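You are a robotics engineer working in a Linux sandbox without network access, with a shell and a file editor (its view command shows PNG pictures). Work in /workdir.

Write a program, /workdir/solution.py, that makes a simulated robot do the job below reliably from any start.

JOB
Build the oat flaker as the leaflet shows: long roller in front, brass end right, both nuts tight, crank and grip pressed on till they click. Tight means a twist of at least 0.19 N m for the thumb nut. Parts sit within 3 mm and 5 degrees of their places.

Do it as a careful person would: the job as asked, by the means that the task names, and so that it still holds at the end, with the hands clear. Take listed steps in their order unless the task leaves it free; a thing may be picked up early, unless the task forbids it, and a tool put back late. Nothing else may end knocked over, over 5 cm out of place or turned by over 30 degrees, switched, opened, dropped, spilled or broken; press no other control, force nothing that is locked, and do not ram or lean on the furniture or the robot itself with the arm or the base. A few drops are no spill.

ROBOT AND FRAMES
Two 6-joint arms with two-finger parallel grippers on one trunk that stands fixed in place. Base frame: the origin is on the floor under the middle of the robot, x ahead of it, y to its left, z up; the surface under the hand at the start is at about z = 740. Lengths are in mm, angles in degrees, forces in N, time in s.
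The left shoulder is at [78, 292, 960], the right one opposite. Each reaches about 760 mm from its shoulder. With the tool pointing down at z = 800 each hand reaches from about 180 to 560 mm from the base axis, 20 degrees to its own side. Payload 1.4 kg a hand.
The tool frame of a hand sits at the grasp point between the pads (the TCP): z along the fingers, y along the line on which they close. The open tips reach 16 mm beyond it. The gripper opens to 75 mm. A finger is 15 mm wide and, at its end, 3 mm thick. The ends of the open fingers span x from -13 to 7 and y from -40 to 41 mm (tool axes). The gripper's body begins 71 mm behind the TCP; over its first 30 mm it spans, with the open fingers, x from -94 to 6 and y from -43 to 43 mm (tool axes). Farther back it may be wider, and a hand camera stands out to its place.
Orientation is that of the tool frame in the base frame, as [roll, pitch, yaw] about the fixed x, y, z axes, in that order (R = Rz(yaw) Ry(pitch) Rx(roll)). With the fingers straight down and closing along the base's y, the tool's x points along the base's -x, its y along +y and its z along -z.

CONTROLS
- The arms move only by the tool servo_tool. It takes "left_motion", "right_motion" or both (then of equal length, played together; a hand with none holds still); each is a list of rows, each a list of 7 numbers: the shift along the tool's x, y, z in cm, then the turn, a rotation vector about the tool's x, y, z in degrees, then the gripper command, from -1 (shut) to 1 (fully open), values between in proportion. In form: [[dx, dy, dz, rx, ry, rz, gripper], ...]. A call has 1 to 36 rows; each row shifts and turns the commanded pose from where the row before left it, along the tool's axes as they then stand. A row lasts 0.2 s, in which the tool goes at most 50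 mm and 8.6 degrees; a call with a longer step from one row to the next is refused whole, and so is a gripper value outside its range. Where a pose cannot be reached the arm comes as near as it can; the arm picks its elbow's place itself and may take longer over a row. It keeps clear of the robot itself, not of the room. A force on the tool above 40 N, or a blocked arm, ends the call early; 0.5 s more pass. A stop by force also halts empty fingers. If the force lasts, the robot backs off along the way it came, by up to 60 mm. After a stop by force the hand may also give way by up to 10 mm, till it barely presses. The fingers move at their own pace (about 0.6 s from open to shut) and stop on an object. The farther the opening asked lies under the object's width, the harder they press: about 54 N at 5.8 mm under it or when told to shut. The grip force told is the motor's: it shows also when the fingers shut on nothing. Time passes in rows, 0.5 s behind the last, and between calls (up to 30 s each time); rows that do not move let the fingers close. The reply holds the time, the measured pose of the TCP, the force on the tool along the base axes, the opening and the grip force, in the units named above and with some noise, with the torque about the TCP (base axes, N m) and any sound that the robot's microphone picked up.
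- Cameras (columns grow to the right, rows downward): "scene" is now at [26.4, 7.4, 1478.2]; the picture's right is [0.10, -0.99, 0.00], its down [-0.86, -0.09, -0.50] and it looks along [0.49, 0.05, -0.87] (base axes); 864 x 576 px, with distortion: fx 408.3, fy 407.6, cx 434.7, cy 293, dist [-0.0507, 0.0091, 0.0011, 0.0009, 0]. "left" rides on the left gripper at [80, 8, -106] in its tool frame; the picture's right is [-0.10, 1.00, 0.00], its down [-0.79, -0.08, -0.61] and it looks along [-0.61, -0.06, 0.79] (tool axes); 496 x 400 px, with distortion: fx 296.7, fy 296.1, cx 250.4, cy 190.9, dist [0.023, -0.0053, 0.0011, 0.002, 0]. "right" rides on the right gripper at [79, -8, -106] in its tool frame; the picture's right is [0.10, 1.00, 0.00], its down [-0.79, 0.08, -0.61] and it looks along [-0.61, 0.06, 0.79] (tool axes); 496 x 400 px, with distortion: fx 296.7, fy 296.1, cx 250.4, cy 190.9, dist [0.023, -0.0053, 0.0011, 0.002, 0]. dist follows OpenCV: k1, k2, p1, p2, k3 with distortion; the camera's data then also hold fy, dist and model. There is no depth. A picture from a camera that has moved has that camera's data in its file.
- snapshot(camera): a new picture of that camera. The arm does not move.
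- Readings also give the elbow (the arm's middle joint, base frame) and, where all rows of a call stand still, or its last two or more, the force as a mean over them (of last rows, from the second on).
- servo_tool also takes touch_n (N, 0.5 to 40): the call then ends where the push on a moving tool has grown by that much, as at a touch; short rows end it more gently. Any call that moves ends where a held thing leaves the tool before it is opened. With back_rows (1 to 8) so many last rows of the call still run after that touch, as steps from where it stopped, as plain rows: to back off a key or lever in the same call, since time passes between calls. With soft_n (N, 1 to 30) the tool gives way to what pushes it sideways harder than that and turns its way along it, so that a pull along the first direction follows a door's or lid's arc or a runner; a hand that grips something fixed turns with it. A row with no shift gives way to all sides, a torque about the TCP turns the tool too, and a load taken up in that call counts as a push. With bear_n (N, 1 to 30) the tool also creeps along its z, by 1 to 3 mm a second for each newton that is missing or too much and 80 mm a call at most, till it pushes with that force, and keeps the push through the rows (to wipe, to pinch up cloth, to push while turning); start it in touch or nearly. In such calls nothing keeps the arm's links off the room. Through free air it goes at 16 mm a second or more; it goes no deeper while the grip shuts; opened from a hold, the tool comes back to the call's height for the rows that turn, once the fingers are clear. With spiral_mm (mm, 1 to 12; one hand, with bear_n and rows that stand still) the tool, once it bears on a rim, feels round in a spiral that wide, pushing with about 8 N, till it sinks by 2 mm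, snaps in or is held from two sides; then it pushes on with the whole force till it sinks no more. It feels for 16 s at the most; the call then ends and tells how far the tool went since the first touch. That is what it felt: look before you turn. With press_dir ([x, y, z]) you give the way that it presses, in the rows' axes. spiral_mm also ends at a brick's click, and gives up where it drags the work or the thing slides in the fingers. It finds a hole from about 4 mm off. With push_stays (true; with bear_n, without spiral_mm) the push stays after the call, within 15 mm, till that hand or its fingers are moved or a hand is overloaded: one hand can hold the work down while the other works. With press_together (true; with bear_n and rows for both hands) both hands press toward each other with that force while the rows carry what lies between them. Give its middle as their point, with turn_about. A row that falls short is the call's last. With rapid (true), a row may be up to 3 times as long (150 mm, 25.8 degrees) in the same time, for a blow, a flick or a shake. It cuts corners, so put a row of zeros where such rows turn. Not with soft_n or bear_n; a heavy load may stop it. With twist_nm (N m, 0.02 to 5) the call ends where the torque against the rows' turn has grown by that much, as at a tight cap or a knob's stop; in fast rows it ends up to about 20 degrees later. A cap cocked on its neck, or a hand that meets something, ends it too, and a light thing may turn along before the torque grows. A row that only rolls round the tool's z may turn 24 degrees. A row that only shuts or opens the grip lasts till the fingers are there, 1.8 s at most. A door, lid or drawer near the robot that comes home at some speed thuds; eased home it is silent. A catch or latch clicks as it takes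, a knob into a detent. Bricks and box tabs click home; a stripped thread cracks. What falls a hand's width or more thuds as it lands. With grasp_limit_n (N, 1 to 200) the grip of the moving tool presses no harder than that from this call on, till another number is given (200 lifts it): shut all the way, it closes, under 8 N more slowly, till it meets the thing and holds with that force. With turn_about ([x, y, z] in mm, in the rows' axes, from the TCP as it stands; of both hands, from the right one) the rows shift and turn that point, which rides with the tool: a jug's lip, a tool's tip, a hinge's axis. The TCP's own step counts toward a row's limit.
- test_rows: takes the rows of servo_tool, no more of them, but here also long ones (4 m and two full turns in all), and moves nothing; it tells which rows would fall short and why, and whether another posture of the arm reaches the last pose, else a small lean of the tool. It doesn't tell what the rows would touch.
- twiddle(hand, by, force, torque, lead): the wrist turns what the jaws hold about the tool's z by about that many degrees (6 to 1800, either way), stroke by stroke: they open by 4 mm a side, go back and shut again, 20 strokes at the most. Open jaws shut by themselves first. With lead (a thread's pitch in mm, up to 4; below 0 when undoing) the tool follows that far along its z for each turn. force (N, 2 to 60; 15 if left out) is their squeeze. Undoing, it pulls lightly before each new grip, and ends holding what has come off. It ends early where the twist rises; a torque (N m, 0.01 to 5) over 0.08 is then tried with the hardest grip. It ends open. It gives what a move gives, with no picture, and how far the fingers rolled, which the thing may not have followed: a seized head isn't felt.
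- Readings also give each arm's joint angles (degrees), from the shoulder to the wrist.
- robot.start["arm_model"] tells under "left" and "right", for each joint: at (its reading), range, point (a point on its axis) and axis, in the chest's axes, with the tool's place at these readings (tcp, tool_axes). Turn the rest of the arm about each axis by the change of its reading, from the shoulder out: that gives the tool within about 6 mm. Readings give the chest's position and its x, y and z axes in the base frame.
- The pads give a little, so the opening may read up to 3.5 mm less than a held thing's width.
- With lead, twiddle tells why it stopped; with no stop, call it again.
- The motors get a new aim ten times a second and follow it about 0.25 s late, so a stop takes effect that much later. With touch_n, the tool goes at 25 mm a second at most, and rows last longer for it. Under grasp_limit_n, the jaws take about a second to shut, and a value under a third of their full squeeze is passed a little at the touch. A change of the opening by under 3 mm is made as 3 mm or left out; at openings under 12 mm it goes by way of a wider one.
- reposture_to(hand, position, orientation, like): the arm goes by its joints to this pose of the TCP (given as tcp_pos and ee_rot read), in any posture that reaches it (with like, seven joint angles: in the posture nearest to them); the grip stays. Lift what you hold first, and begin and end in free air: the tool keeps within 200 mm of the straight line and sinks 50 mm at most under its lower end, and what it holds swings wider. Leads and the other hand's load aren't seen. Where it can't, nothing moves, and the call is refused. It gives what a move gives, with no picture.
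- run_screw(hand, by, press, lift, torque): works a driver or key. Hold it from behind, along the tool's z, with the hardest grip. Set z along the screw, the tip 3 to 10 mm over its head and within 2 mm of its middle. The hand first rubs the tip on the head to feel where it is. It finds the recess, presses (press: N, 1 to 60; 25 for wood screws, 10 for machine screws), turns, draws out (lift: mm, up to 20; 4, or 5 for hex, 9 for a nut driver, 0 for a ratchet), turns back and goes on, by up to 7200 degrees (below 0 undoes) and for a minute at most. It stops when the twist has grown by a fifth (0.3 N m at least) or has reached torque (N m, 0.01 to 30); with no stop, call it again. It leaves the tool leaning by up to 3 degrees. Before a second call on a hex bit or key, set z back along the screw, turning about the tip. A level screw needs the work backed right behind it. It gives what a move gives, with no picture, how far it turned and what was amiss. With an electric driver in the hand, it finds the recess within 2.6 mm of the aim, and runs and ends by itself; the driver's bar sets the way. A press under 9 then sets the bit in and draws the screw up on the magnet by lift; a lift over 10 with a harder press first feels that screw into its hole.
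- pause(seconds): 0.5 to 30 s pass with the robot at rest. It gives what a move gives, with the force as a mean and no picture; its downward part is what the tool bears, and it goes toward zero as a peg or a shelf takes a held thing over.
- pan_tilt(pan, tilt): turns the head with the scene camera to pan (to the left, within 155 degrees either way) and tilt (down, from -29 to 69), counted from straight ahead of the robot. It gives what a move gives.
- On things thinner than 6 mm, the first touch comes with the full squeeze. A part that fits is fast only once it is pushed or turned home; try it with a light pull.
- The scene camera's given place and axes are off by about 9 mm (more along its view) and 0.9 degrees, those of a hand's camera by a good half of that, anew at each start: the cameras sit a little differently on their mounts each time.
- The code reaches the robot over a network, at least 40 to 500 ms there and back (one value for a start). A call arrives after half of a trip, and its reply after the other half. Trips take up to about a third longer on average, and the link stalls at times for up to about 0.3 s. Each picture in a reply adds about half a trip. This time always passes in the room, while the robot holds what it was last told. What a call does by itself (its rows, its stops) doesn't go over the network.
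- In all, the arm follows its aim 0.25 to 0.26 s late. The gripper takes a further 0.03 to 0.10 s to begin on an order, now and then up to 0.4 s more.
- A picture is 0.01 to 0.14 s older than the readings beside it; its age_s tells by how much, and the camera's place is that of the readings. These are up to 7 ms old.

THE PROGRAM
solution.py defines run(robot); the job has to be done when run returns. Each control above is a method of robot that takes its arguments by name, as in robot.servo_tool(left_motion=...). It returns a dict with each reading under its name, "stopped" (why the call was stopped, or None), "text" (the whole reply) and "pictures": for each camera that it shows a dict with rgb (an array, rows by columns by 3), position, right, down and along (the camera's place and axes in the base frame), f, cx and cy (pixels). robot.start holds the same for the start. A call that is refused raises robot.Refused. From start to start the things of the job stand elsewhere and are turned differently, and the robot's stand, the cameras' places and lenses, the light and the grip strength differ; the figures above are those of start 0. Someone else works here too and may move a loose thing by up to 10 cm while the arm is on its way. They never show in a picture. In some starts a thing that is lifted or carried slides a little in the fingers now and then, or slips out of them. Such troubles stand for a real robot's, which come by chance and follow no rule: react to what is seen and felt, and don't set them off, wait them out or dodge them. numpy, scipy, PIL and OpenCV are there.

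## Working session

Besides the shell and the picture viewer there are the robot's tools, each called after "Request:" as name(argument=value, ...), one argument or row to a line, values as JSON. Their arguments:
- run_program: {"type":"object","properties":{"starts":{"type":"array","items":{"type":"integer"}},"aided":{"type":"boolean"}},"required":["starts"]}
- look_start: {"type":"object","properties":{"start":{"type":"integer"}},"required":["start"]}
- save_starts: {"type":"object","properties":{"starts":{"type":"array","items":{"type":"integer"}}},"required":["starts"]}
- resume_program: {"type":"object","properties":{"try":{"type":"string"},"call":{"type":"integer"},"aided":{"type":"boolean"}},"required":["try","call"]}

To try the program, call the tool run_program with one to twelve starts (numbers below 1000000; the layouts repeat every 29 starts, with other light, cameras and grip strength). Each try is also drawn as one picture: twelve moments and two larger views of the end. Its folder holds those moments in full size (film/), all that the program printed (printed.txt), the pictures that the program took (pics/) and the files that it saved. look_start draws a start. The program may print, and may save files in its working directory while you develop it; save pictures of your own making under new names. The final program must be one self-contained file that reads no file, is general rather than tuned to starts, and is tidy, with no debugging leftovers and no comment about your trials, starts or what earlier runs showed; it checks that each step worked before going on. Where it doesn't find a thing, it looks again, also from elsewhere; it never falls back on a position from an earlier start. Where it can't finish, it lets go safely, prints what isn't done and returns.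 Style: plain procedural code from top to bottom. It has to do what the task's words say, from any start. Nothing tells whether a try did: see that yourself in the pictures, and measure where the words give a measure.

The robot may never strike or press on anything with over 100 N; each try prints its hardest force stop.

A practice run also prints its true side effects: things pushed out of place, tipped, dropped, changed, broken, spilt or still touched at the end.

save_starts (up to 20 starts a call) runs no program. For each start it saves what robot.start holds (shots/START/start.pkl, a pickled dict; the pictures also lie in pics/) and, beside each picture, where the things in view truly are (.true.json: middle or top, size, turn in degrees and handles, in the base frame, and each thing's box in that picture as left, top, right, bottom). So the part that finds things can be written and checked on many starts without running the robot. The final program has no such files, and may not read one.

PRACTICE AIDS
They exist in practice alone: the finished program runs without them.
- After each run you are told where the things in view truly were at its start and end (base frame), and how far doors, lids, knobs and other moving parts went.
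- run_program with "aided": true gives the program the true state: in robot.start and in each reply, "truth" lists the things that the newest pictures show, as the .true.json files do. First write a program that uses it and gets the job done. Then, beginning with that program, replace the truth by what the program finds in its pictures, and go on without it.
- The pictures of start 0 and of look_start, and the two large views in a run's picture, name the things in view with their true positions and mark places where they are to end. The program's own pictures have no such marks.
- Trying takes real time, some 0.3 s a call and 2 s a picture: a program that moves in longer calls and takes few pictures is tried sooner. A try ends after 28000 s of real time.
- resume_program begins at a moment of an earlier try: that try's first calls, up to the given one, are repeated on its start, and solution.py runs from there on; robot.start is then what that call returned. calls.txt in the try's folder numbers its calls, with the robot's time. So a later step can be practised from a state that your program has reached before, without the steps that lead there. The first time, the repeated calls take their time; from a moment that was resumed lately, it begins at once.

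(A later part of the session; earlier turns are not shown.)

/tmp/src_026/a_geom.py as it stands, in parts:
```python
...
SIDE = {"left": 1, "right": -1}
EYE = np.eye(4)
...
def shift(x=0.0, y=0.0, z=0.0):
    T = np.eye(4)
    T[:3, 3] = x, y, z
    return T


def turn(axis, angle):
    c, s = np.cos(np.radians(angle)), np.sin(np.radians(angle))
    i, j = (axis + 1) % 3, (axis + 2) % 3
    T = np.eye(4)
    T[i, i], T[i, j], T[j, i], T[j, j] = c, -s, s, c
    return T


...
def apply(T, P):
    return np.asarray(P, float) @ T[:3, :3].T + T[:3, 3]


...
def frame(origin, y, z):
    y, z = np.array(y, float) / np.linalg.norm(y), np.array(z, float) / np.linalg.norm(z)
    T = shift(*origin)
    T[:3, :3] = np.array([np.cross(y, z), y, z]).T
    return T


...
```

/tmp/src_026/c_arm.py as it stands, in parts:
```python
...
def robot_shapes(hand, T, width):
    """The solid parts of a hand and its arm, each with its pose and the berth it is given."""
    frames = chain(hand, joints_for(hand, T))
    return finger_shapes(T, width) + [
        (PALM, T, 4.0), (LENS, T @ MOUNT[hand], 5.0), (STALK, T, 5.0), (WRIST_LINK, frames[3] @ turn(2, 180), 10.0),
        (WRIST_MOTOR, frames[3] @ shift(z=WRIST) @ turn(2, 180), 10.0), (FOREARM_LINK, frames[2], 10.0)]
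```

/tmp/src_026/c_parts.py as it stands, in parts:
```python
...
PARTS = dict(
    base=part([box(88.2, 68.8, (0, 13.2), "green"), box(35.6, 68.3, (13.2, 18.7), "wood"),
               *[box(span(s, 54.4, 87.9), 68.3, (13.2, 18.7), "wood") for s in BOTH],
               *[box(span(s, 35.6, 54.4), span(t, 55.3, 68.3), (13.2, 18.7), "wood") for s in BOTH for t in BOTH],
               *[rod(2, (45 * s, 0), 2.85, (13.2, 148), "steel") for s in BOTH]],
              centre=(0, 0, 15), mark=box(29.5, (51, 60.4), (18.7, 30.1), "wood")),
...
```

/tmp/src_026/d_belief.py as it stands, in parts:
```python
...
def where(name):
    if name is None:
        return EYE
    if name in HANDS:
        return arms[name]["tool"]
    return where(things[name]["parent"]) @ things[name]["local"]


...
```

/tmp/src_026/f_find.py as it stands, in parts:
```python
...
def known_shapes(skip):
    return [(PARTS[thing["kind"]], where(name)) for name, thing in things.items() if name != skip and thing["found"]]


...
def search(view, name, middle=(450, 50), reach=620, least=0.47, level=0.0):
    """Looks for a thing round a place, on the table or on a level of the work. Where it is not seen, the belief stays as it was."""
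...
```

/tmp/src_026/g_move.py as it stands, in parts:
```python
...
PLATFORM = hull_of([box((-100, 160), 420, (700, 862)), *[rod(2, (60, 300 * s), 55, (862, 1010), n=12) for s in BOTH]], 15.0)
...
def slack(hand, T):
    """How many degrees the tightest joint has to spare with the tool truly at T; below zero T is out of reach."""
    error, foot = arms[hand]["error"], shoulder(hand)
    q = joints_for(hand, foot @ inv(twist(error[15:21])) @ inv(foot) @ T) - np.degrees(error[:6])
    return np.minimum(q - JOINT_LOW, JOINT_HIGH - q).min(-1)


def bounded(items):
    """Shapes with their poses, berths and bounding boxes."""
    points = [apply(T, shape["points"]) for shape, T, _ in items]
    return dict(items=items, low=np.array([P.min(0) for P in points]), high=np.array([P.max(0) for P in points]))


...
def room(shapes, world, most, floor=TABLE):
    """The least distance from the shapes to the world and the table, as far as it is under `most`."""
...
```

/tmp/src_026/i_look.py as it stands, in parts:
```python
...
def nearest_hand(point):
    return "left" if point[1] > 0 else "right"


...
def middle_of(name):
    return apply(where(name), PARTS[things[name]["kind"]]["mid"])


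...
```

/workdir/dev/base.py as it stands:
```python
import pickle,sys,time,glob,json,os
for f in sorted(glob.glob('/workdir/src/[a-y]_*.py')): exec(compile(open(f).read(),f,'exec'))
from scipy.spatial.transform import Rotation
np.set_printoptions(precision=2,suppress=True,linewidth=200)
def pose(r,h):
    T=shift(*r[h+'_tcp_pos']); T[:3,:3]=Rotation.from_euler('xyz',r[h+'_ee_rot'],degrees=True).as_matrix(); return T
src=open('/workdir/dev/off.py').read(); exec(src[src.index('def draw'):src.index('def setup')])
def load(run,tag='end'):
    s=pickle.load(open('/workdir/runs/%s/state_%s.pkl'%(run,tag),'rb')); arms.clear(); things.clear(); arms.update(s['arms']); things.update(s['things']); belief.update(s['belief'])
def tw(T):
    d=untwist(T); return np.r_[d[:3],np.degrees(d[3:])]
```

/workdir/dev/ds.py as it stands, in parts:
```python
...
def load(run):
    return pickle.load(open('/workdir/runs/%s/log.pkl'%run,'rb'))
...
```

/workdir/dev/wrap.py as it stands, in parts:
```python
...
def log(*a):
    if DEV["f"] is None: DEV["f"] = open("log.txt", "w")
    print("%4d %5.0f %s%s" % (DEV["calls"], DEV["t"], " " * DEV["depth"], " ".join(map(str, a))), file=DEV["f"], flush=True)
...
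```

View /tmp/m.png

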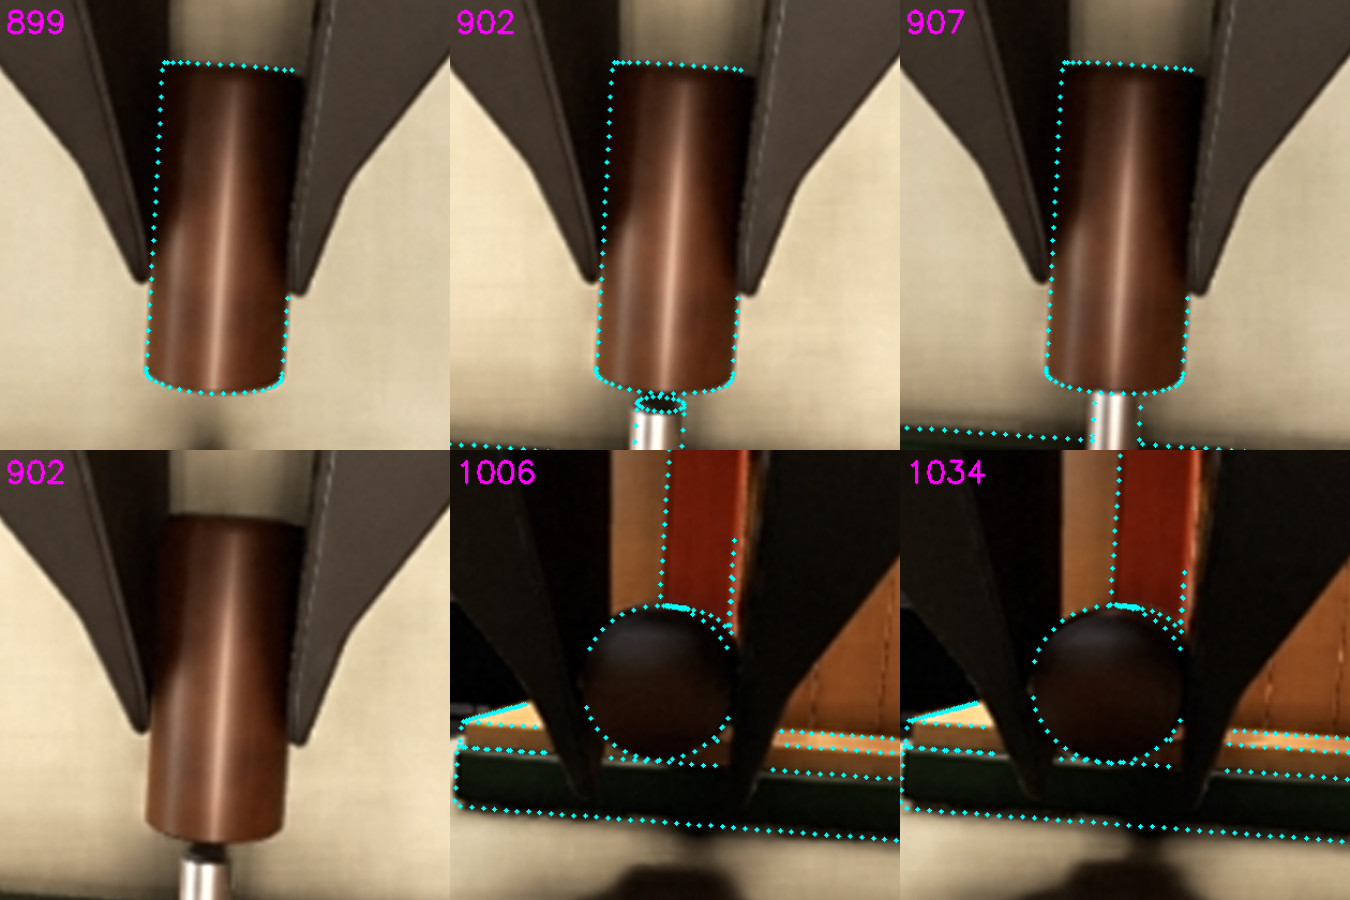

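```bash
cd /workdir && export OMP_NUM_THREADS=1 OPENBLAS_NUM_THREADS=1 && cat > dev/gin.py <<'E'
# lateral offsets at first contact with the gate: went in / stalled
import glob,re,sys,numpy as np
np.set_printoptions(precision=1,suppress=True,linewidth=200)
kind,gate=sys.argv[1],float(sys.argv[2])
def off(l): return np.array(re.search(r'off \[(.*?)\]',l).group(1).split(),float)
for f in sorted(glob.glob('runs/%s_*/log.txt'%sys.argv[3])):
    out=[]; cur=None; g=''
    for l in open(f):
        if ' take %s'%kind in l: g=l.split('[')[1].split()[0][0]+l.split('[')[1].split()[1]
        if 'slide_on <%s'%kind in l: cur=[]
        elif cur is not None and ' lead <' in l: cur.append(off(l))
        elif cur is not None and 'slide_on  ->' in l:
            out.append((g,'True' in l,cur)); cur=None
    if out:
        g,ok,c=out[-1]
        fails=[c2[0][1:] for g2,o,c2 in out if not o and g2==g]
        print(f[5:8]+'_'+f.split('/')[1][9:],g,len(out),ok,' '.join(str(x) for x in c[-4:]),'| failed first contacts mean',np.mean(fails,0) if fails else '')
E
python3 dev/gin.py grip 17.6 "02[3-6]"
```

```text
023_61 rg76 15 True [17.   1.5 -1.4] [16.6 -2.2 -1. ] [ 8.3 -2.5  3.3] [0.7 3.1 2.7] | failed first contacts mean [ 1.6 -0.6]
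023_62 rg307 1 True [15.5  0.4 -0.2] [ 0.5 -0.2 -0.7] | failed first contacts mean 
023_65 rg76 10 True [15.4  1.   0.7] [-0.2  3.1  2. ] | failed first contacts mean [ 2.2 -0.6]
023_66 rg414 10 True [14.1  0.8 -0.4] [ 3.   2.4 -0.2] | failed first contacts mean [-0.9 -0.5]
023_68 lg61 1 True [18.  -0.7 -1.4] [1.2 1.  1.4] | failed first contacts mean 
023_69 rg412 1 True [12.7  0.9  0. ] [-0.5 -0.7  0. ] | failed first contacts mean 
023_72 rg407 5 True [12.4 -0.7  1.9] [0.7 2.2 0.9] | failed first contacts mean [ 2.2 -1.1]
023_73 rg345 1 True [14.4  1.2  0.5] [-0.1 -0.5 -0.4] | failed first contacts mean 
023_74 rg405 1 True [12.7 -0.   0.6] [-0.2  0.6  0.1] | failed first contacts mean 
023_77 rg412 1 True [13.1  1.1  0.1] [-0.5  0.9  0.1] | failed first contacts mean 
023_82 rg412 3 True [12.6  0.4  0.7] [-1.5 -0.8  0.2] | failed first contacts mean [-0.5 -1. ]
023_85 rg343 1 True [17.5  1.2 -0.7] [10.5 -2.3  2.6] [1.7 2.1 0.2] | failed first contacts mean 
024_107 rg367 1 True [14.2 -0.8  0.9] [0.  0.1 1.5] | failed first contacts mean 
024_108 lg61 1 True [15.9 -0.8 -2. ] [-0.5  1.4  0.8] | failed first contacts mean 
024_109 rg367 1 True [16.5  0.   1.2] [ 4.1 -1.2  1.1] [0.4 0.9 0. ] | failed first contacts mean 
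024_110 rg405 1 True [14.1  0.2  0. ] [ 0.6  1.9 -0.2] | failed first contacts mean 
024_112 rg405 1 True [12.7  1.1  0.4] [-0.8  0.6  0. ] | failed first contacts mean 
024_113 lg61 11 True [15.8 -0.2 -0.8] [-0.8  1.3  1.5] | failed first contacts mean [-0.7 -2.1]
024_87 rg405 1 True [15.3  0.7  0.1] [ 2.5 -2.3 -1.9] | failed first contacts mean 
024_88 rg405 1 True [14.5  0.6  0.8] [-0.7  0.   0.6] | failed first contacts mean 
024_93 rg405 1 True [13.  -0.4  0.7] [10.6  3.2 -3.4] [ 0.7 -0.7  1.3] | failed first contacts mean 
024_96 rg345 1 True [13.7  0.2  0.6] [ 0.4 -1.2 -0.6] | failed first contacts mean 
024_98 rg412 1 True [14.6 -1.4 -1.2] [-1.  -0.1 -0.3] | failed first contacts mean 
024_99 rg405 1 True [13.2 -1.4  0.1] [-0.5 -0.4 -0.4] | failed first contacts mean 
025_118 rg352 1 True [12.8  0.8  1. ] [ 0.2 -0.3  0.4] | failed first contacts mean 
025_121 lg61 1 True [15.1  0.1  0.7] [1.5 1.6 0.9] | failed first contacts mean 
025_123 rg405 9 True [13.3  0.8 -0.3] [ 0.3  0.3 -0.5] | failed first contacts mean [ 0.3 -0.2]
025_129 rg307 1 True [14.4 -0.5  0.3] [-0.1 -1.2  0.2] | failed first contacts mean 
025_131 rg405 1 True [12.5  0.9  0.6] [ 0.1  1.9 -0.4] | failed first contacts mean 
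025_134 rg405 1 True [13.2  0.3  1.5] [1.1 0.5 0.7] | failed first contacts mean 
025_138 rg307 3 True [14.   0.7  0.3] [0.2 0.1 1. ] | failed first contacts mean [ 1.5 -0.2]
025_139 rg405 1 True [12.1  1.6  0.6] [1.1 1.1 0.2] | failed first contacts mean 
025_143 lg61 9 True [14.8  1.1  0.2] [7.4 1.  0.3] [-1.2  1.3 -0.6] | failed first contacts mean 
025_144 lg61 1 True [16.2 -0.5 -0. ] [14.4 -1.   0. ] [-1.7  0.2  0.3] | failed first contacts mean 
026_145 rg405 1 True [12.2 -1.2  0.4] [-0.4 -0.2  0.4] | failed first contacts mean 
026_148 rg345 11 True [16.9  1.5 -0.6] [16.1  0.  -0.4] [ 5.  -1.   4.2] [0.9 3.  2.4] | failed first contacts mean [-0.2 -0.8]
026_150 lg61 1 True [14.8 -0.6  1.3] [ 1.4 -0.4  1.2] | failed first contacts mean 
026_152 rg405 1 True [13.4 -0.4  0.2] [10.8  3.  -1.7] [ 3.4 -1.1  2.3] [-1.3  0.4  0.1] | failed first contacts mean 
026_153 rg367 1 True [14.2  0.3  0.6] [ 0.  -1.1  0.3] | failed first contacts mean 
026_155 lg61 5 True [16.8 -1.1 -1.6] [-0.1  2.4  0.9] | failed first contacts mean [ 0.1 -1.4]
026_156 lg61 1 True [13.3 -1.3  0.6] [ 1.5 -1.1  0.4] | failed first contacts mean 
026_157 rg405 7 True [14.1  0.3  0.8] [ 9.6  4.7 -1. ] [-1.9 -2.8  4.5] | failed first contacts mean [1.2 0.6]
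026_162 rg412 1 True [14.7 -0.6 -0.6] [12.7  3.2 -1.3] [-1.1  0.   3.2] | failed first contacts mean 
026_165 rg307 1 True [14.4  2.8  0.6] [0.8 1.5 0.7] | failed first contacts mean 
026_168 rg345 1 True [13.   0.1  0. ] [0.2 0.  0.1] | failed first contacts mean 
026_172 rg373 4 True [16.7  2.1 -0.2] [7.1 3.2 4.9] | failed first contacts mean [-0.1 -0.3]
```

```bash
cd /workdir && grep -l Traceback runs/02[3-6]*/log.txt; grep -h -B3 "^[A-Za-z]*Error" runs/02[3-6]*/log.txt | grep "Error" | sort | uniq -c; grep -ho "heard: [a-z ,]*" runs/02[3-6]*/log.txt | cut -c1-22 | sort | uniq -c; grep -h "TURNED\|TIGHTEN\|NUT\|STROKE" runs/026_start145/log.txt | cut -c1-110 | head -75
```

```text
runs/024_start110/log.txt
runs/025_start128/log.txt
runs/025_start133/log.txt
runs/025_start139/log.txt
      4     raise RuntimeError("too many mishaps: %s" % e)
      1 RuntimeError: too many mishaps: no hopper is to be seen
      1 RuntimeError: too many mishaps: no keeper can be held as needed
      1 RuntimeError: too many mishaps: stopped in row 4 (left hand): the force on the tool passed its limit at 40 N (the readings are from after the stop); the commanded pose is now the measured one
      1 RuntimeError: too many mishaps: the hopper was not where it had been seen
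     92 heard: snap
      3 heard: thud
      2 heard: thud stopped in
      1 heard: thud, thud, thu
 463  1077  STROKE left 228
 471  1100  TURNED 0.03 [ 1.2 -0.5  1.6  0.   0.4 -0.8] [-0.2  0.6  0.6] 23.8
 475  1110  NUT [ 0.3  0.4  5.   0.4 -0.9  0. ]
 479  1124  TURNED 0.03 [ 1.6 -1.3  0.7  0.3  0.1 -0.4] [ 2.8 -1.5  1.4] 23.8
 483  1134  NUT [ 0.3  0.3  4.4  0.4 -1.   0. ]
 487  1148  TURNED 0.09 [ 1.5 -0.9  0.9  0.2  0.3 -0.7] [ 2.  -0.5  1.8] 24.1
 491  1159  NUT [ 0.2  0.3  3.8  0.4 -1.1  0. ]
 495  1173  TURNED 0.10 [-0.2 -0.7 -0.7  0.1  0.5 -0.7] [ 2.8 -1.1  2.6] 24.1
 499  1183  NUT [ 0.2  0.3  3.1  0.3 -1.1  0. ]
 503  1197  TURNED 0.06 [ 0.5 -0.8  0.5  0.3  0.1 -0.4] [ 6.1 -2.3  1.9] 24.5
 507  1208  NUT [ 0.2  0.2  2.4  0.3 -1.   0. ]
 511  1222  TURNED 0.07 [ 0.8 -1.3  0.5  0.5  0.3 -0.7] [-0.3  0.3  2.6] 24.5
 515  1232  NUT [ 0.1  0.2  1.7  0.4 -1.   0.1]
 519  1246  TURNED 0.03 [ 1.  -1.3  1.   0.4  0.2 -0.9] [ 1.9 -1.   1. ] 24.5
 523  1256  NUT [-0.   0.2  1.1  0.3 -0.9  0.1]
 527  1270  TURNED 0.05 [ 1.7 -1.4 -0.   0.3  0.3 -0.5] [ 2.4 -0.5  0.8] 24.5
 531  1280  NUT [-0.2  0.2  0.2  0.3 -0.8  0.1]
 535  1294  TURNED 0.01 [ 0.5 -1.   0.6  0.3 -0.  -0.3] [-1.1  0.   2.4] 24.1
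 539  1304  NUT [-0.2  0.2 -0.5  0.3 -0.9  0.1]
 542  1311  TIGHTEN 650 0.03 [ 0.6  0.5 -0.1  0.3 -0.   2.9] [ 1.2 -0.4  0.1] 23.4
 543  1312  TIGHTEN 710 0.07 [ 0.1  0.4 -0.1  0.5 -0.3  3.3] [ 0.5  2.  -0.9] 23.4
 544  1314  TIGHTEN 770 0.06 [ 0.   0.1  0.1  0.6 -0.4  3.3] [0.9 0.8 0.6] 23.4
 545  1315  TURNED -0.01 [ -1.5   0.5   0.7   1.6   1.5 147.7] [-1.1  1.5 -0.1] 23.4
 548  1317  NUT [-0.3  0.2 -0.7  0.3 -0.9  0. ]
 552  1331  TURNED 0.17 [ 2.2 -1.5  0.7  0.2  0.1 -1.3] [ 0.8 -1.9  2.6] 24.1
 556  1342  NUT [-0.3  0.2 -1.1  0.2 -0.9  0. ]
 560  1350  TIGHTEN 650 0.24 [ 1.   0.7  0.   0.3 -0.1  1.9] [0.4 1.8 0.2] 23.8
 561  1352  TIGHTEN 710 0.24 [ 0.1  0.2  0.1  0.3 -0.2  1.9] [0.  1.2 0.2] 23.8
 562  1354  TIGHTEN 770 0.23 [-0.   0.1  0.   0.3 -0.2  2.2] [ 0.3  0.6 -0.5] 23.8
 563  1355  TIGHTEN 830 0.23 [-0.   0.1 -0.   0.5 -0.2  2.7] [ 1.3  0.5 -0.5] 23.8
 564  1357  TIGHTEN 890 0.27 [-0.1  0.1  0.1  0.5 -0.2  3. ] [ 1.7  0.9 -0.9] 23.8
 565  1358  TIGHTEN 950 0.25 [-0.   0.4  0.2  0.5 -0.3  3.1] [3.2 0.4 0.7] 23.8
 566  1360  TIGHTEN 1010 0.32 [-0.2  0.2  0.1  0.5 -0.2  2.8] [ 1.5  0.8 -0.3] 23.8
 567  1362  TIGHTEN 1070 0.39 [-0.   0.1  0.   0.3  0.   3. ] [0.7 0.  0.2] 23.8
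 568  1363  TIGHTEN 1130 0.38 [ 0.   0.2  0.   0.3 -0.1  3.2] [ 0.8  1.8 -0.3] 23.8
 600  1419  STROKE left 222
 610  1448  TURNED 0.02 [-0.3 -0.8  0.2  0.5 -0.3 -0.8] [-2.7  3.1  0.4] 24.1
 614  1457  NUT [ 0.   0.   5.4 -0.4  0.2  0.1]
 618  1472  TURNED 0.11 [-0.  -0.8  1.2  0.2 -0.2 -0.6] [ 3.  -1.4  0.9] 23.8
 622  1481  NUT [ 0.1  0.   4.9 -0.3  0.2  0.2]
 626  1496  TURNED 0.09 [ 0.9 -0.7  1.2  0.3 -0.1 -0.6] [ 0.5 -0.7  1. ] 24.1
 630  1506  NUT [ 0.   0.1  4.4 -0.3  0.2  0.2]
 635  1522  TURNED 0.05 [ 0.4 -0.6 -0.6  0.1 -0.3 -0.7] [-0.8 -0.2  1.6] 24.5
 639  1532  NUT [ 0.   0.   3.8 -0.1  0.1  0.3]
 643  1547  TURNED 0.03 [-1.7 -0.4  0.1  0.1 -0.6 -0.7] [-0.3  0.   0.5] 24.5
 647  1556  NUT [-0.   0.1  3.1 -0.1  0.1  0.4]
 651  1570  TURNED 0.09 [ 0.3 -0.4  0.   0.1 -0.6 -0.5] [0.3 0.8 2.2] 24.1
 655  1581  NUT [-0.   0.2  2.4 -0.1  0.2  0.4]
 659  1595  TURNED 0.12 [ 0.9 -0.4  0.2 -0.2 -0.6 -0.6] [ 4.  -3.4  3. ] 24.1
 663  1605  NUT [-0.1  0.1  1.8 -0.1  0.2  0.6]
 667  1619  TURNED 0.08 [-0.4 -0.3  1.3  0.1 -0.1 -0.7] [ 3.7 -2.2  2.4] 24.5
 671  1629  NUT [-0.1  0.2  1.2 -0.1  0.2  0.7]
 675  1643  TURNED 0.06 [ 0.1 -0.6  0.2  0.2 -0.1 -0.8] [-0.3  0.3  0.6] 24.5
 679  1653  NUT [-0.2  0.2  0.5 -0.1  0.2  0.6]
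 683  1667  TURNED 0.08 [ 1.5 -0.6 -0.1  0.3  0.4 -1.1] [ 6.3 -2.5  2.2] 24.1
 687  1677  NUT [-0.2  0.3 -0.1 -0.   0.2  0.5]
 691  1691  TURNED 0.14 [-1.4 -0.6  2.8  0.2 -0.4 -1.2] [-1.2  0.7  0.3] 24.5
 695  1700  NUT [-0.2  0.3 -0.2 -0.   0.2  0.6]
 699  1714  TURNED 0.21 [-0.5 -0.6  1.9  0.  -0.2 -1.4] [-4.5  4.1 -0.7] 24.5
 703  1725  NUT [-0.2  0.4 -0.3 -0.   0.2  0.5]
 707  1734  TIGHTEN 650 0.18 [ 0.9  0.6 -0.2  0.5 -0.1  2.6] [ 2.2 -1.8  0.1] 23.8
 708  1735  TIGHTEN 710 0.22 [-0.3  0.2  0.1  0.4 -0.3  2.7] [2.7 0.8 1. ] 23.8
 709  1737  TIGHTEN 770 0.25 [-0.1  0.4  0.   0.4 -0.3  2.2] [-0.7  2.  -0.3] 23.4
 710  1738  TIGHTEN 830 0.29 [-0.   0.1  0.   0.5 -0.4  2.7] [0.2 1.2 0.2] 23.4
 711  1740  TIGHTEN 890 0.32 [ 0.1  0.4 -0.   0.4 -0.3  2.8] [-1.8  1.4 -0.2] 23.8
 712  1742  TIGHTEN 950 0.35 [ 0.2 -0.2 -0.   0.5 -0.2  3.3] [ 1.5 -0.7  0.3] 23.8
 713  1743  TIGHTEN 1010 0.33 [ 0.1  0.1 -0.1  0.3 -0.4  3.3] [ 2.6 -0.6  0.2] 23.4
```

```bash
cd /workdir && export OMP_NUM_THREADS=1 OPENBLAS_NUM_THREADS=1 && cat > /tmp/tb.py <<'E'
__name__='x'; exec(open('/workdir/dev/fake.py').read())
for run in ('026_start152','026_start150','024_start98','026_start157','026_start148','026_start145','026_start168'):
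    load(run,'19')
    seat=shift(0,.9,18.7); hand=nearest_hand(middle_of('base')); way=where('base')[:3,1]
    for a,b in ((50,.3),(50,.4),(55,.35),(55,.42)):
        def tool(left):
            tip = frame(apply(where("base") @ seat, (0, -70.5 - left, 26)), np.cross(Z, way), way)
            return tip @ turn(1, a + b * left) @ turn(2, 90 * SIDE[hand]) @ shift(-0.6, 0, -16)
        W=bounded([(s,T,0.) for s,T in known_shapes('box')]); P=bounded([(PLATFORM,EYE,0.)]); r=[]
        for left in (80,60,40,20,0):
            B=bounded([(PARTS['box'],where('base')@shift(y=-min(left,60))@seat,0.)])
            S=robot_shapes(hand,tool(left),0); r.append('%3.0f/%3.0f/%.1f/%2.0f'%(room(S,P,60,0),room(S,W,60,0),room(S,B,60,0),slack(hand,tool(left))))
        print(run,where('base')[:2,3].round(),a,b,' '.join(r))
E
python3 /tmp/tb.py
```

```text
026_start152 [403.  46.] 50 0.3  13/ 60/18.3/44  20/ 50/-0.1/42  29/ 38/0.1/41  24/ 24/0.2/40  16/ 20/0.4/38
026_start152 [403.  46.] 50 0.4  25/ 45/19.6/48  30/ 45/-0.2/46  37/ 38/-0.0/43  27/ 24/0.2/41  16/ 20/0.4/38
026_start152 [403.  46.] 55 0.35  27/ 42/19.4/48  34/ 43/-0.2/47  42/ 32/-0.1/45  34/ 25/0.1/43  27/ 18/0.2/41
026_start152 [403.  46.] 55 0.42  37/ 28/17.1/44  41/ 33/-0.3/50  46/ 29/-0.1/47  38/ 19/0.0/44  27/ 18/0.2/41
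026_start150 [406.  91.] 50 0.3  14/ 60/18.3/30  23/ 50/-0.1/29  29/ 38/0.1/28  23/ 24/0.2/26  18/ 20/0.4/25
026_start150 [406.  91.] 50 0.4  28/ 40/19.6/35  33/ 44/-0.2/33  37/ 38/-0.0/30  27/ 24/0.2/27  18/ 20/0.4/25
026_start150 [406.  91.] 55 0.35  30/ 37/19.4/36  36/ 39/-0.2/34  43/ 32/-0.1/32  36/ 25/0.1/30  29/ 18/0.2/28
026_start150 [406.  91.] 55 0.42  40/ 25/17.1/40  44/ 29/-0.3/37  48/ 29/-0.1/34  38/ 25/0.0/31  29/ 18/0.2/28
024_start98 [407.  53.] 50 0.3  14/ 60/18.3/37  21/ 50/-0.1/35  29/ 38/0.1/34  24/ 24/0.2/33  18/ 20/0.4/31
024_start98 [407.  53.] 50 0.4  26/ 40/19.6/42  31/ 39/-0.2/39  36/ 35/-0.0/37  27/ 24/0.2/34  18/ 20/0.4/31
024_start98 [407.  53.] 55 0.35  28/ 37/19.4/42  34/ 37/-0.2/41  42/ 32/-0.1/39  36/ 25/0.1/36  28/ 14/0.2/34
024_start98 [407.  53.] 55 0.42  37/ 25/17.1/45  42/ 29/-0.3/43  47/ 27/-0.1/40  39/ 20/0.0/37  28/ 14/0.2/34
026_start157 [408.  86.] 50 0.3  17/ 60/18.3/33  26/ 50/-0.1/32  31/ 38/0.1/30  23/ 24/0.2/29  19/ 20/0.4/27
026_start157 [408.  86.] 50 0.4  30/ 39/19.6/38  36/ 45/-0.2/36  37/ 38/-0.0/33  27/ 24/0.2/30  19/ 20/0.4/27
026_start157 [408.  86.] 55 0.35  32/ 38/19.4/39  39/ 38/-0.2/37  42/ 32/-0.1/35  36/ 25/0.1/33  29/ 18/0.2/31
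026_start157 [408.  86.] 55 0.42  43/ 24/17.1/43  47/ 29/-0.3/40  46/ 29/-0.1/37  38/ 25/0.0/34  29/ 18/0.2/31
026_start148 [408.  22.] 50 0.3  19/ 60/18.3/48  28/ 50/-0.1/52  34/ 38/0.1/51  27/ 24/0.2/50  21/ 20/0.4/48
026_start148 [408.  22.] 50 0.4  33/ 50/19.6/42  38/ 45/-0.2/48  42/ 35/-0.0/53  31/ 24/0.2/51  21/ 20/0.4/48
026_start148 [408.  22.] 55 0.35  35/ 49/19.4/41  42/ 43/-0.2/46  46/ 32/-0.1/51  38/ 21/0.1/53  32/ 14/0.2/51
026_start148 [408.  22.] 55 0.42  45/ 32/17.1/37  49/ 34/-0.3/43  51/ 29/-0.1/49  40/ 19/0.0/54  32/ 14/0.2/51
026_start145 [407.  99.] 50 0.3  14/ 60/18.3/29  22/ 50/-0.1/28  29/ 38/0.1/26  21/ 24/0.2/25  18/ 20/0.4/24
026_start145 [407.  99.] 50 0.4  27/ 36/19.6/35  32/ 40/-0.2/32  35/ 38/-0.0/29  25/ 24/0.2/26  18/ 20/0.4/24
026_start145 [407.  99.] 55 0.35  29/ 33/19.4/35  35/ 35/-0.2/33  40/ 31/-0.1/31  35/ 25/0.1/29  29/ 14/0.2/27
026_start145 [407.  99.] 55 0.42  38/ 23/17.1/40  43/ 25/-0.3/37  45/ 28/-0.1/33  38/ 19/0.0/30  29/ 14/0.2/27
026_start168 [408.  49.] 50 0.3  18/ 60/18.3/42  26/ 50/-0.1/41  33/ 38/0.1/40  24/ 24/0.2/39  20/ 20/0.4/37
026_start168 [408.  49.] 50 0.4  31/ 44/19.6/47  36/ 45/-0.2/45  40/ 38/-0.0/42  29/ 24/0.2/40  20/ 20/0.4/37
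026_start168 [408.  49.] 55 0.35  33/ 43/19.4/48  40/ 43/-0.2/46  45/ 31/-0.1/44  36/ 25/0.1/42  31/ 18/0.2/40
026_start168 [408.  49.] 55 0.42  44/ 27/17.1/44  48/ 34/-0.3/49  50/ 28/-0.1/46  39/ 25/0.0/43  31/ 18/0.2/40
```

```bash
cd /workdir && cat src/a_geom.py src/b_model.py src/d_belief.py
```

```text
"""Builds the oat flaker: base, cheeks, bearings, rollers, keepers, deck, nuts, crank, grip, hopper, lid, box.

Lengths are in mm and angles in degrees unless a name says otherwise. Poses are 4x4 matrices.
"""
import itertools

import cv2
import numpy as np
from scipy.spatial import ConvexHull

TABLE = 740.0
HANDS = ("left", "right")
SIDE = {"left": 1, "right": -1}
EYE = np.eye(4)


# ------------------------------------------------------------------ poses

def shift(x=0.0, y=0.0, z=0.0):
    T = np.eye(4)
    T[:3, 3] = x, y, z
    return T


def turn(axis, angle):
    c, s = np.cos(np.radians(angle)), np.sin(np.radians(angle))
    i, j = (axis + 1) % 3, (axis + 2) % 3
    T = np.eye(4)
    T[i, i], T[i, j], T[j, i], T[j, j] = c, -s, s, c
    return T


def inv(T):
    U = np.eye(4)
    U[:3, :3] = T[:3, :3].T
    U[:3, 3] = -T[:3, :3].T @ T[:3, 3]
    return U


def apply(T, P):
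    return np.asarray(P, float) @ T[:3, :3].T + T[:3, 3]


def twist(d):
    """The pose for a shift d[:3] and a rotation vector d[3:] in radians."""
    T = shift(*d[:3])
    T[:3, :3] = cv2.Rodrigues(np.array(d[3:], float))[0]
    return T


def untwist(T):
    R = T[:3, :3]
    w = np.array([R[2, 1] - R[1, 2], R[0, 2] - R[2, 0], R[1, 0] - R[0, 1]]) / 2
    if np.trace(R) < 2.999:
        w = cv2.Rodrigues(R)[0].ravel()
    return np.concatenate([T[:3, 3], w])


def adjoint(T):
    """Carries a small twist from the frame T to the frame that T is given in."""
    x, y, z = T[:3, 3]
    A = np.zeros((6, 6))
    A[:3, :3] = A[3:, 3:] = T[:3, :3]
    A[:3, 3:] = np.array([[0, -z, y], [z, 0, -x], [-y, x, 0]]) @ T[:3, :3]
    return A


def gap(A, B):
    """Distance and angle between two poses."""
    cosine = (np.trace(A[:3, :3].T @ B[:3, :3]) - 1) / 2
    return np.linalg.norm(A[:3, 3] - B[:3, 3]), np.degrees(np.arccos(np.clip(cosine, -1, 1)))


def blend(A, B, share):
    return A @ twist(share * untwist(inv(A) @ B))


def frame(origin, y, z):
    y, z = np.array(y, float) / np.linalg.norm(y), np.array(z, float) / np.linalg.norm(z)
    T = shift(*origin)
    T[:3, :3] = np.array([np.cross(y, z), y, z]).T
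    return T


def heading(v):
    return np.degrees(np.arctan2(v[1], v[0]))


def wrap(angle):
    return (angle + 180) % 360 - 180


def spread(mm, degrees):
    """Standard deviations of a twist from one or three lengths and one or three angles."""
    return np.concatenate([np.ones(3) * mm, np.radians(np.ones(3) * degrees)])


# ------------------------------------------------------------------ shapes

def solid(points, colour=None, smooth=False):
    points = np.array(points, float)
    hull = ConvexHull(points)
    planes, label = np.unique(np.round(hull.equations, 4) + 0.0, axis=0, return_inverse=True)
    normals = planes[label.ravel(), :3]
    edges = []
    for i, triangle in enumerate(hull.simplices):
        for k, j in enumerate(hull.neighbors[i]):
            bend = normals[i] @ normals[j]
            if i < j and bend < 0.9999:
                edges.append((*np.delete(triangle, k), normals[i], normals[j], smooth and bend > 0.8))
    return dict(points=points, planes=planes, edges=edges, faces=(points[hull.simplices], normals), colour=colour)


def box(x, y, z, colour=None):
    """A block; each extent is a pair of limits or a half width."""
    limits = [(-a, a) if np.isscalar(a) else a for a in (x, y, z)]
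    return solid(list(itertools.product(*limits)), colour)


def ring(axis, centre, radius, at, n=20):
    a = np.arange(n) * 2 * np.pi / n
    return np.insert(np.c_[centre[0] + radius * np.cos(a), centre[1] + radius * np.sin(a)], axis, at, axis=1)


def rod(axis, centre, radius, span, colour=None, n=20):
    return solid(np.vstack([ring(axis, centre, radius, at, n) for at in span]), colour, True)


def depth(planes, P):
    """Signed distance (a lower bound outside) from each solid to each point."""
    return (planes[:, :, :3] @ P.T + planes[:, :, 3:]).max(1)


def hull_of(solids, step=4.0):
    """Solids with points along their edges, for telling what touches what."""
    planes = np.zeros((len(solids), max(len(s["planes"]) for s in solids), 4))
    planes[:, :, 3] = -1e6
    wire = []
    for i, s in enumerate(solids):
        planes[i, :len(s["planes"])] = s["planes"]
        for a, b, *_ in s["edges"]:
            a, b = s["points"][a], s["points"][b]
            wire.append(np.linspace(a, b, 2 + int(np.linalg.norm(b - a) / step)))
    wire = np.vstack(wire)
    wire = wire[np.unique(np.round(wire / (step / 3)), axis=0, return_index=True)[1]]
    points = np.vstack([s["points"] for s in solids])
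    low, high = points.min(0), points.max(0)
    return dict(solids=solids, planes=planes, wire=wire, points=points, low=low, high=high,
                mid=(low + high) / 2, radius=np.linalg.norm(points - (low + high) / 2, axis=1).max())


def clearance(a, A, b, B, most):
    """Distance between shape a at pose A and shape b at pose B, as far as it is under `most`."""
    T = inv(A) @ B
    middle = T[:3, :3] @ b["mid"] + T[:3, 3]
    if np.linalg.norm(middle - np.clip(middle, a["low"], a["high"])) > b["radius"] + most:
        return most
    for shape, P in ((a, apply(T, b["wire"])), (b, apply(inv(T), a["wire"]))):
        P = P[((P > shape["low"] - most) & (P < shape["high"] + most)).all(1)]
        if len(P):
            most = min(most, depth(shape["planes"], P).min())
        if most < 0:
            break
    return most


# Each material's colours beside the table's: a tolerance and a line of (log R/G, log B/G, log G) from lit to shaded.
PALETTE = dict(paper=(0.12, (-0.05, 0.1, 0.35), (0.05, -0.05, -0.1), (0.1, -0.1, -1.0)),
               cream=(0.06, (0.02, -0.04, 0.15), (0.08, -0.14, -0.3), (0.12, -0.17, -1.2)),
               steel=(0.09, (-0.06, 0.14, 0.25), (0.03, -0.02, -0.6), (0.2, -0.2, -1.1)),
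               wood=(0.1, (0.11, -0.23, 0.12), (0.33, -0.38, -0.65), (0.6, -0.7, -1.6), (0.6, -0.4, -2.3)),
               green=(0.13, (-0.2, -0.1, -0.45), (-0.42, -0.2, -1.0), (-0.15, -0.15, -2.2)),
               bronze=(0.19, (0.3, -0.3, -0.6), (0.5, -0.55, -1.0), (0.62, -1.05, -1.3), (0.85, -0.6, -2.1), (0.6, 0.0, -2.8)),
               brass=(0.13, (0.08, -0.33, 0.05), (0.3, -0.7, -0.7), (0.42, -1.1, -1.2), (0.4, -0.7, -1.9)),
               brown=(0.13, (0.2, -0.08, -0.7), (0.4, -0.27, -1.1), (0.4, -0.22, -1.8), (0.2, 0.0, -2.6)),
               red=(0.16, (0.42, -0.12, -0.25), (0.8, -0.35, -0.8), (1.1, -0.55, -1.5), (1.1, -0.2, -2.4)))


def model(solids, holes=(), step=2.5):
    """A shape with the edges that show in pictures and coloured points on its faces.

    An edge row holds: point, direction, the normals of both faces, whether it is a facet of a round face, length.
    """
    shape = hull_of(solids, 3.0)
    rows = []
    for s in solids:
        for a, b, first, second, smooth in s["edges"]:
            a, b = s["points"][a], s["points"][b]
            length = np.linalg.norm(b - a)
            n = max(1, round(length / step))
            rows += [[*(a + (b - a) * (k + 0.5) / n), *(b - a) / length, *first, *second, smooth, length / n] for k in range(n)]
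    rows = np.array(rows)
    angle = (np.arange(24)[:, None] + 0.5) * np.pi / 12
    around = rows[:, None, :3] + 0.2 * (np.cos(angle) * rows[:, None, 6:9] + np.sin(angle) * np.cross(rows[:, 3:6], rows[:, 6:9])[:, None])
    deep = depth(shape["planes"], around.reshape(-1, 3))
    inside = (deep.min(0) < 0).reshape(-1, 24)
    colours = np.array([s["colour"] for s in solids])[deep.argmin(0)].reshape(-1, 24)
    mixed = np.array([len(set(c[i])) > 1 for c, i in zip(colours, inside)])
    rows = rows[~inside.all(1) & ((inside.sum(1) != 12) | mixed | (rows[:, 12] > 0))]
    rows = rows[np.sort(np.unique(np.round(rows[:, :3] * 2), axis=0, return_index=True)[1])]
    for axis, centre, radius, at in holes:
        P = ring(axis, centre, radius, at, 12)
        along = (np.roll(P, -1, 0) - np.roll(P, 1, 0)) / radius
        rows = np.vstack([rows, np.c_[P, along, np.zeros((12, 7)), np.full(12, radius / 2)]])
    corners = np.vstack([s["faces"][0] for s in solids])
    normals = np.vstack([s["faces"][1] for s in solids])
    paint = np.concatenate([[list(PALETTE).index(s["colour"])] * len(s["faces"][1]) for s in solids])
    area = np.linalg.norm(np.cross(corners[:, 1] - corners[:, 0], corners[:, 2] - corners[:, 0]), axis=1) / 2
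    picks = np.searchsorted(np.cumsum(area), (np.arange(900) + 0.5) / 900 * area.sum())
    P = np.einsum("ni,nik->nk", np.random.default_rng(0).dirichlet(np.ones(3), 900), corners[picks])
    outer = depth(shape["planes"], P + 0.3 * normals[picks]).min(0) > 0
    return dict(shape, edge=rows, skin=P[outer], normals=normals[picks][outer], paint=paint[picks][outer], patch=area.sum() / 900,
                sights={})


# ------------------------------------------------------------------ what is known, and how well
# One Kalman filter holds the errors of both arms, the place of the scene camera and the pose of every thing.
# An arm's errors: six joint offsets, the sag of three joints, twists at the tool and at the foot, and a
# twist that changes as the arm moves.

WANDER = spread(0.6, 0.15)
ARM_SPREAD = np.concatenate([np.radians([0.4, 0.4, 0.3, 1.9, 1.3, 1.9]), np.radians([0.4, 0.3, 0.4]), spread(1.0, 0.25),
                             spread((7.5, 1.5, 1.2), (0.25, 0.4, 0.3)), WANDER])
ARM_USUAL = np.zeros(27)
ARM_USUAL[[1, 3, 17, 19]] = np.radians(0.9), np.radians(-0.5), 1.3, np.radians(-1.0)

arms = {}
things = {}
belief = dict(cov=np.zeros((0, 0)), white={}, phantoms=[])


def new_block(sd):
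    n = len(belief["cov"])
    belief["cov"] = np.pad(belief["cov"], (0, len(sd)))
    belief["cov"][n:, n:] = np.diag(sd ** 2)
    return slice(n, n + len(sd))


def add_thing(name, kind):
    things[name] = dict(kind=kind, parent=None, local=EYE, found=False, placed=False, fell=False, vouched=False, examined=False,
                        missed=False, lingers=False, lenience=0.0, out=None, block=new_block(spread(1, 1)))


def true_pose(hand, reading):
    """Where the tool really is for a reading, and how that depends on the arm's errors."""
    error = arms[hand]["error"]
    q = joints_for(hand, reading)
    frames = chain(hand, q)
    out = np.array([np.cos(np.radians(q[0])), np.sin(np.radians(q[0])), 0]) / 1000
    weight = apply(reading, (-35, 0, -110))
    load = np.array([(weight - frames[j][:3, 3]) @ out for j in (1, 2, 3)]) * (1.6, 1.6, 1.0)
    load[0] += (frames[2][:3, 3] - frames[1][:3, 3]) @ out
    bent = chain(hand, q + np.degrees(error[:6] + np.r_[0, error[6:9] * load, 0, 0]))
    foot = shoulder(hand)
    tool = bent[-1] @ inv(frames[-1]) @ reading @ twist(error[9:15] + error[21:])
    back = inv(tool)
    joints = np.array([adjoint(back @ F)[:, 3 + axis] for F, axis in zip(bent, JOINT_AXES)]).T
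    slope = np.hstack([joints, joints[:, 1:4] * load, np.eye(6), adjoint(back @ foot), np.eye(6)])
    return foot @ twist(error[15:21]) @ inv(foot) @ tool, slope


def reading_for(hand, goal):
    reading = goal
    for _ in range(4):
        reading = reading @ inv(true_pose(hand, reading)[0]) @ goal
    return reading


def estimate(name):
    """The pose of a thing or a hand, and how it depends on all that is estimated."""
    slope = np.zeros((6, len(belief["cov"])))
    if name is None:
        return EYE, slope
    if name in HANDS:
        T, slope[:, arms[name]["block"]] = true_pose(name, arms[name]["reading"])
        return T, slope
    thing = things[name]
    T, slope = estimate(thing["parent"])
    slope = adjoint(inv(thing["local"])) @ slope
    slope[:, thing["block"]] += np.eye(6)
    return T @ thing["local"], slope


def where(name):
    if name is None:
        return EYE
    if name in HANDS:
        return arms[name]["tool"]
    return where(things[name]["parent"]) @ things[name]["local"]


def relative(name, to):
    """The pose of one thing in another's frame, and its slope."""
    (A, slope_a), (B, slope_b) = estimate(to), estimate(name)
    T = inv(A) @ B
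    return T, slope_b - adjoint(inv(T)) @ slope_a


def loosen(name, sd, axes=EYE):
    """Adds doubt to a thing's pose; `axes` is the frame of `sd` within the thing."""
    block = things[name]["block"]
    belief["cov"][block, block] += adjoint(axes) @ np.diag(sd ** 2) @ adjoint(axes).T


def put(name, parent, local, sd, axes=EYE):
    """Forgets where a thing was and sets it anew."""
    thing = things[name]
    thing.update(parent=parent, local=local)
    belief["cov"][thing["block"], :] = belief["cov"][:, thing["block"]] = 0
    loosen(name, sd, axes)


def upright(T, point):
    """The frame at a point within T that has the room's axes."""
    return inv(T) @ shift(*apply(T, point))


def attach(name, parent):
    """Lets a thing ride on another parent from now on."""
    local, slope = relative(name, parent)
    change = np.eye(len(belief["cov"]))
    change[things[name]["block"]] = slope
    belief["cov"] = change @ belief["cov"] @ change.T
    things[name].update(parent=parent, local=local)


def regauge(name, T):
    """Takes T, in which a thing looks the same, for its pose."""
    thing, cov = things[name], belief["cov"]
    change = inv(where(name)) @ T
    cov[thing["block"], :] = adjoint(inv(change)) @ cov[thing["block"], :]
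    cov[:, thing["block"]] = cov[:, thing["block"]] @ adjoint(inv(change)).T
    thing["local"] = thing["local"] @ change


def root_of(name):
    parent = things[name]["parent"]
    return root_of(parent) if parent in things else name


def learn(slope, miss, noise):
    """The filter's update for a measurement that misses what was expected by `miss`."""
    cov = belief["cov"]
    gain = np.linalg.solve(slope @ cov @ slope.T + noise, slope @ cov).T
    step = gain @ miss
    cov = cov - gain @ slope @ cov
    belief["cov"] = (cov + cov.T) / 2
    for hand, arm in arms.items():
        arm["error"] = arm["error"] + step[arm["block"]]
        arm["tool"] = true_pose(hand, arm["reading"])[0]
    for thing in things.values():
        thing["local"] = thing["local"] @ twist(step[thing["block"]])


def expect(name, local, sd, axes=EYE):
    """Learns that a thing has about this pose on its parent; `axes` is the frame of `sd` within the thing."""
    T, slope = relative(name, things[name]["parent"])
    back = adjoint(inv(axes))
    learn(back @ slope, back @ untwist(inv(T) @ local), np.diag(sd ** 2))


def note_reading(hand, reading):
    arm = arms[hand]
    kept = np.exp(-np.abs(joints_for(hand, reading) - joints_for(hand, arm["reading"])).max() / 40)
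    wander = slice(arm["block"].stop - 6, arm["block"].stop)
    arm["error"][-6:] *= kept
    belief["cov"][wander, :] *= kept
    belief["cov"][:, wander] *= kept
    belief["cov"][wander, wander] += (1 - kept ** 2) * np.diag(WANDER ** 2)
    arm["reading"] = reading
    arm["tool"] = true_pose(hand, reading)[0]
```

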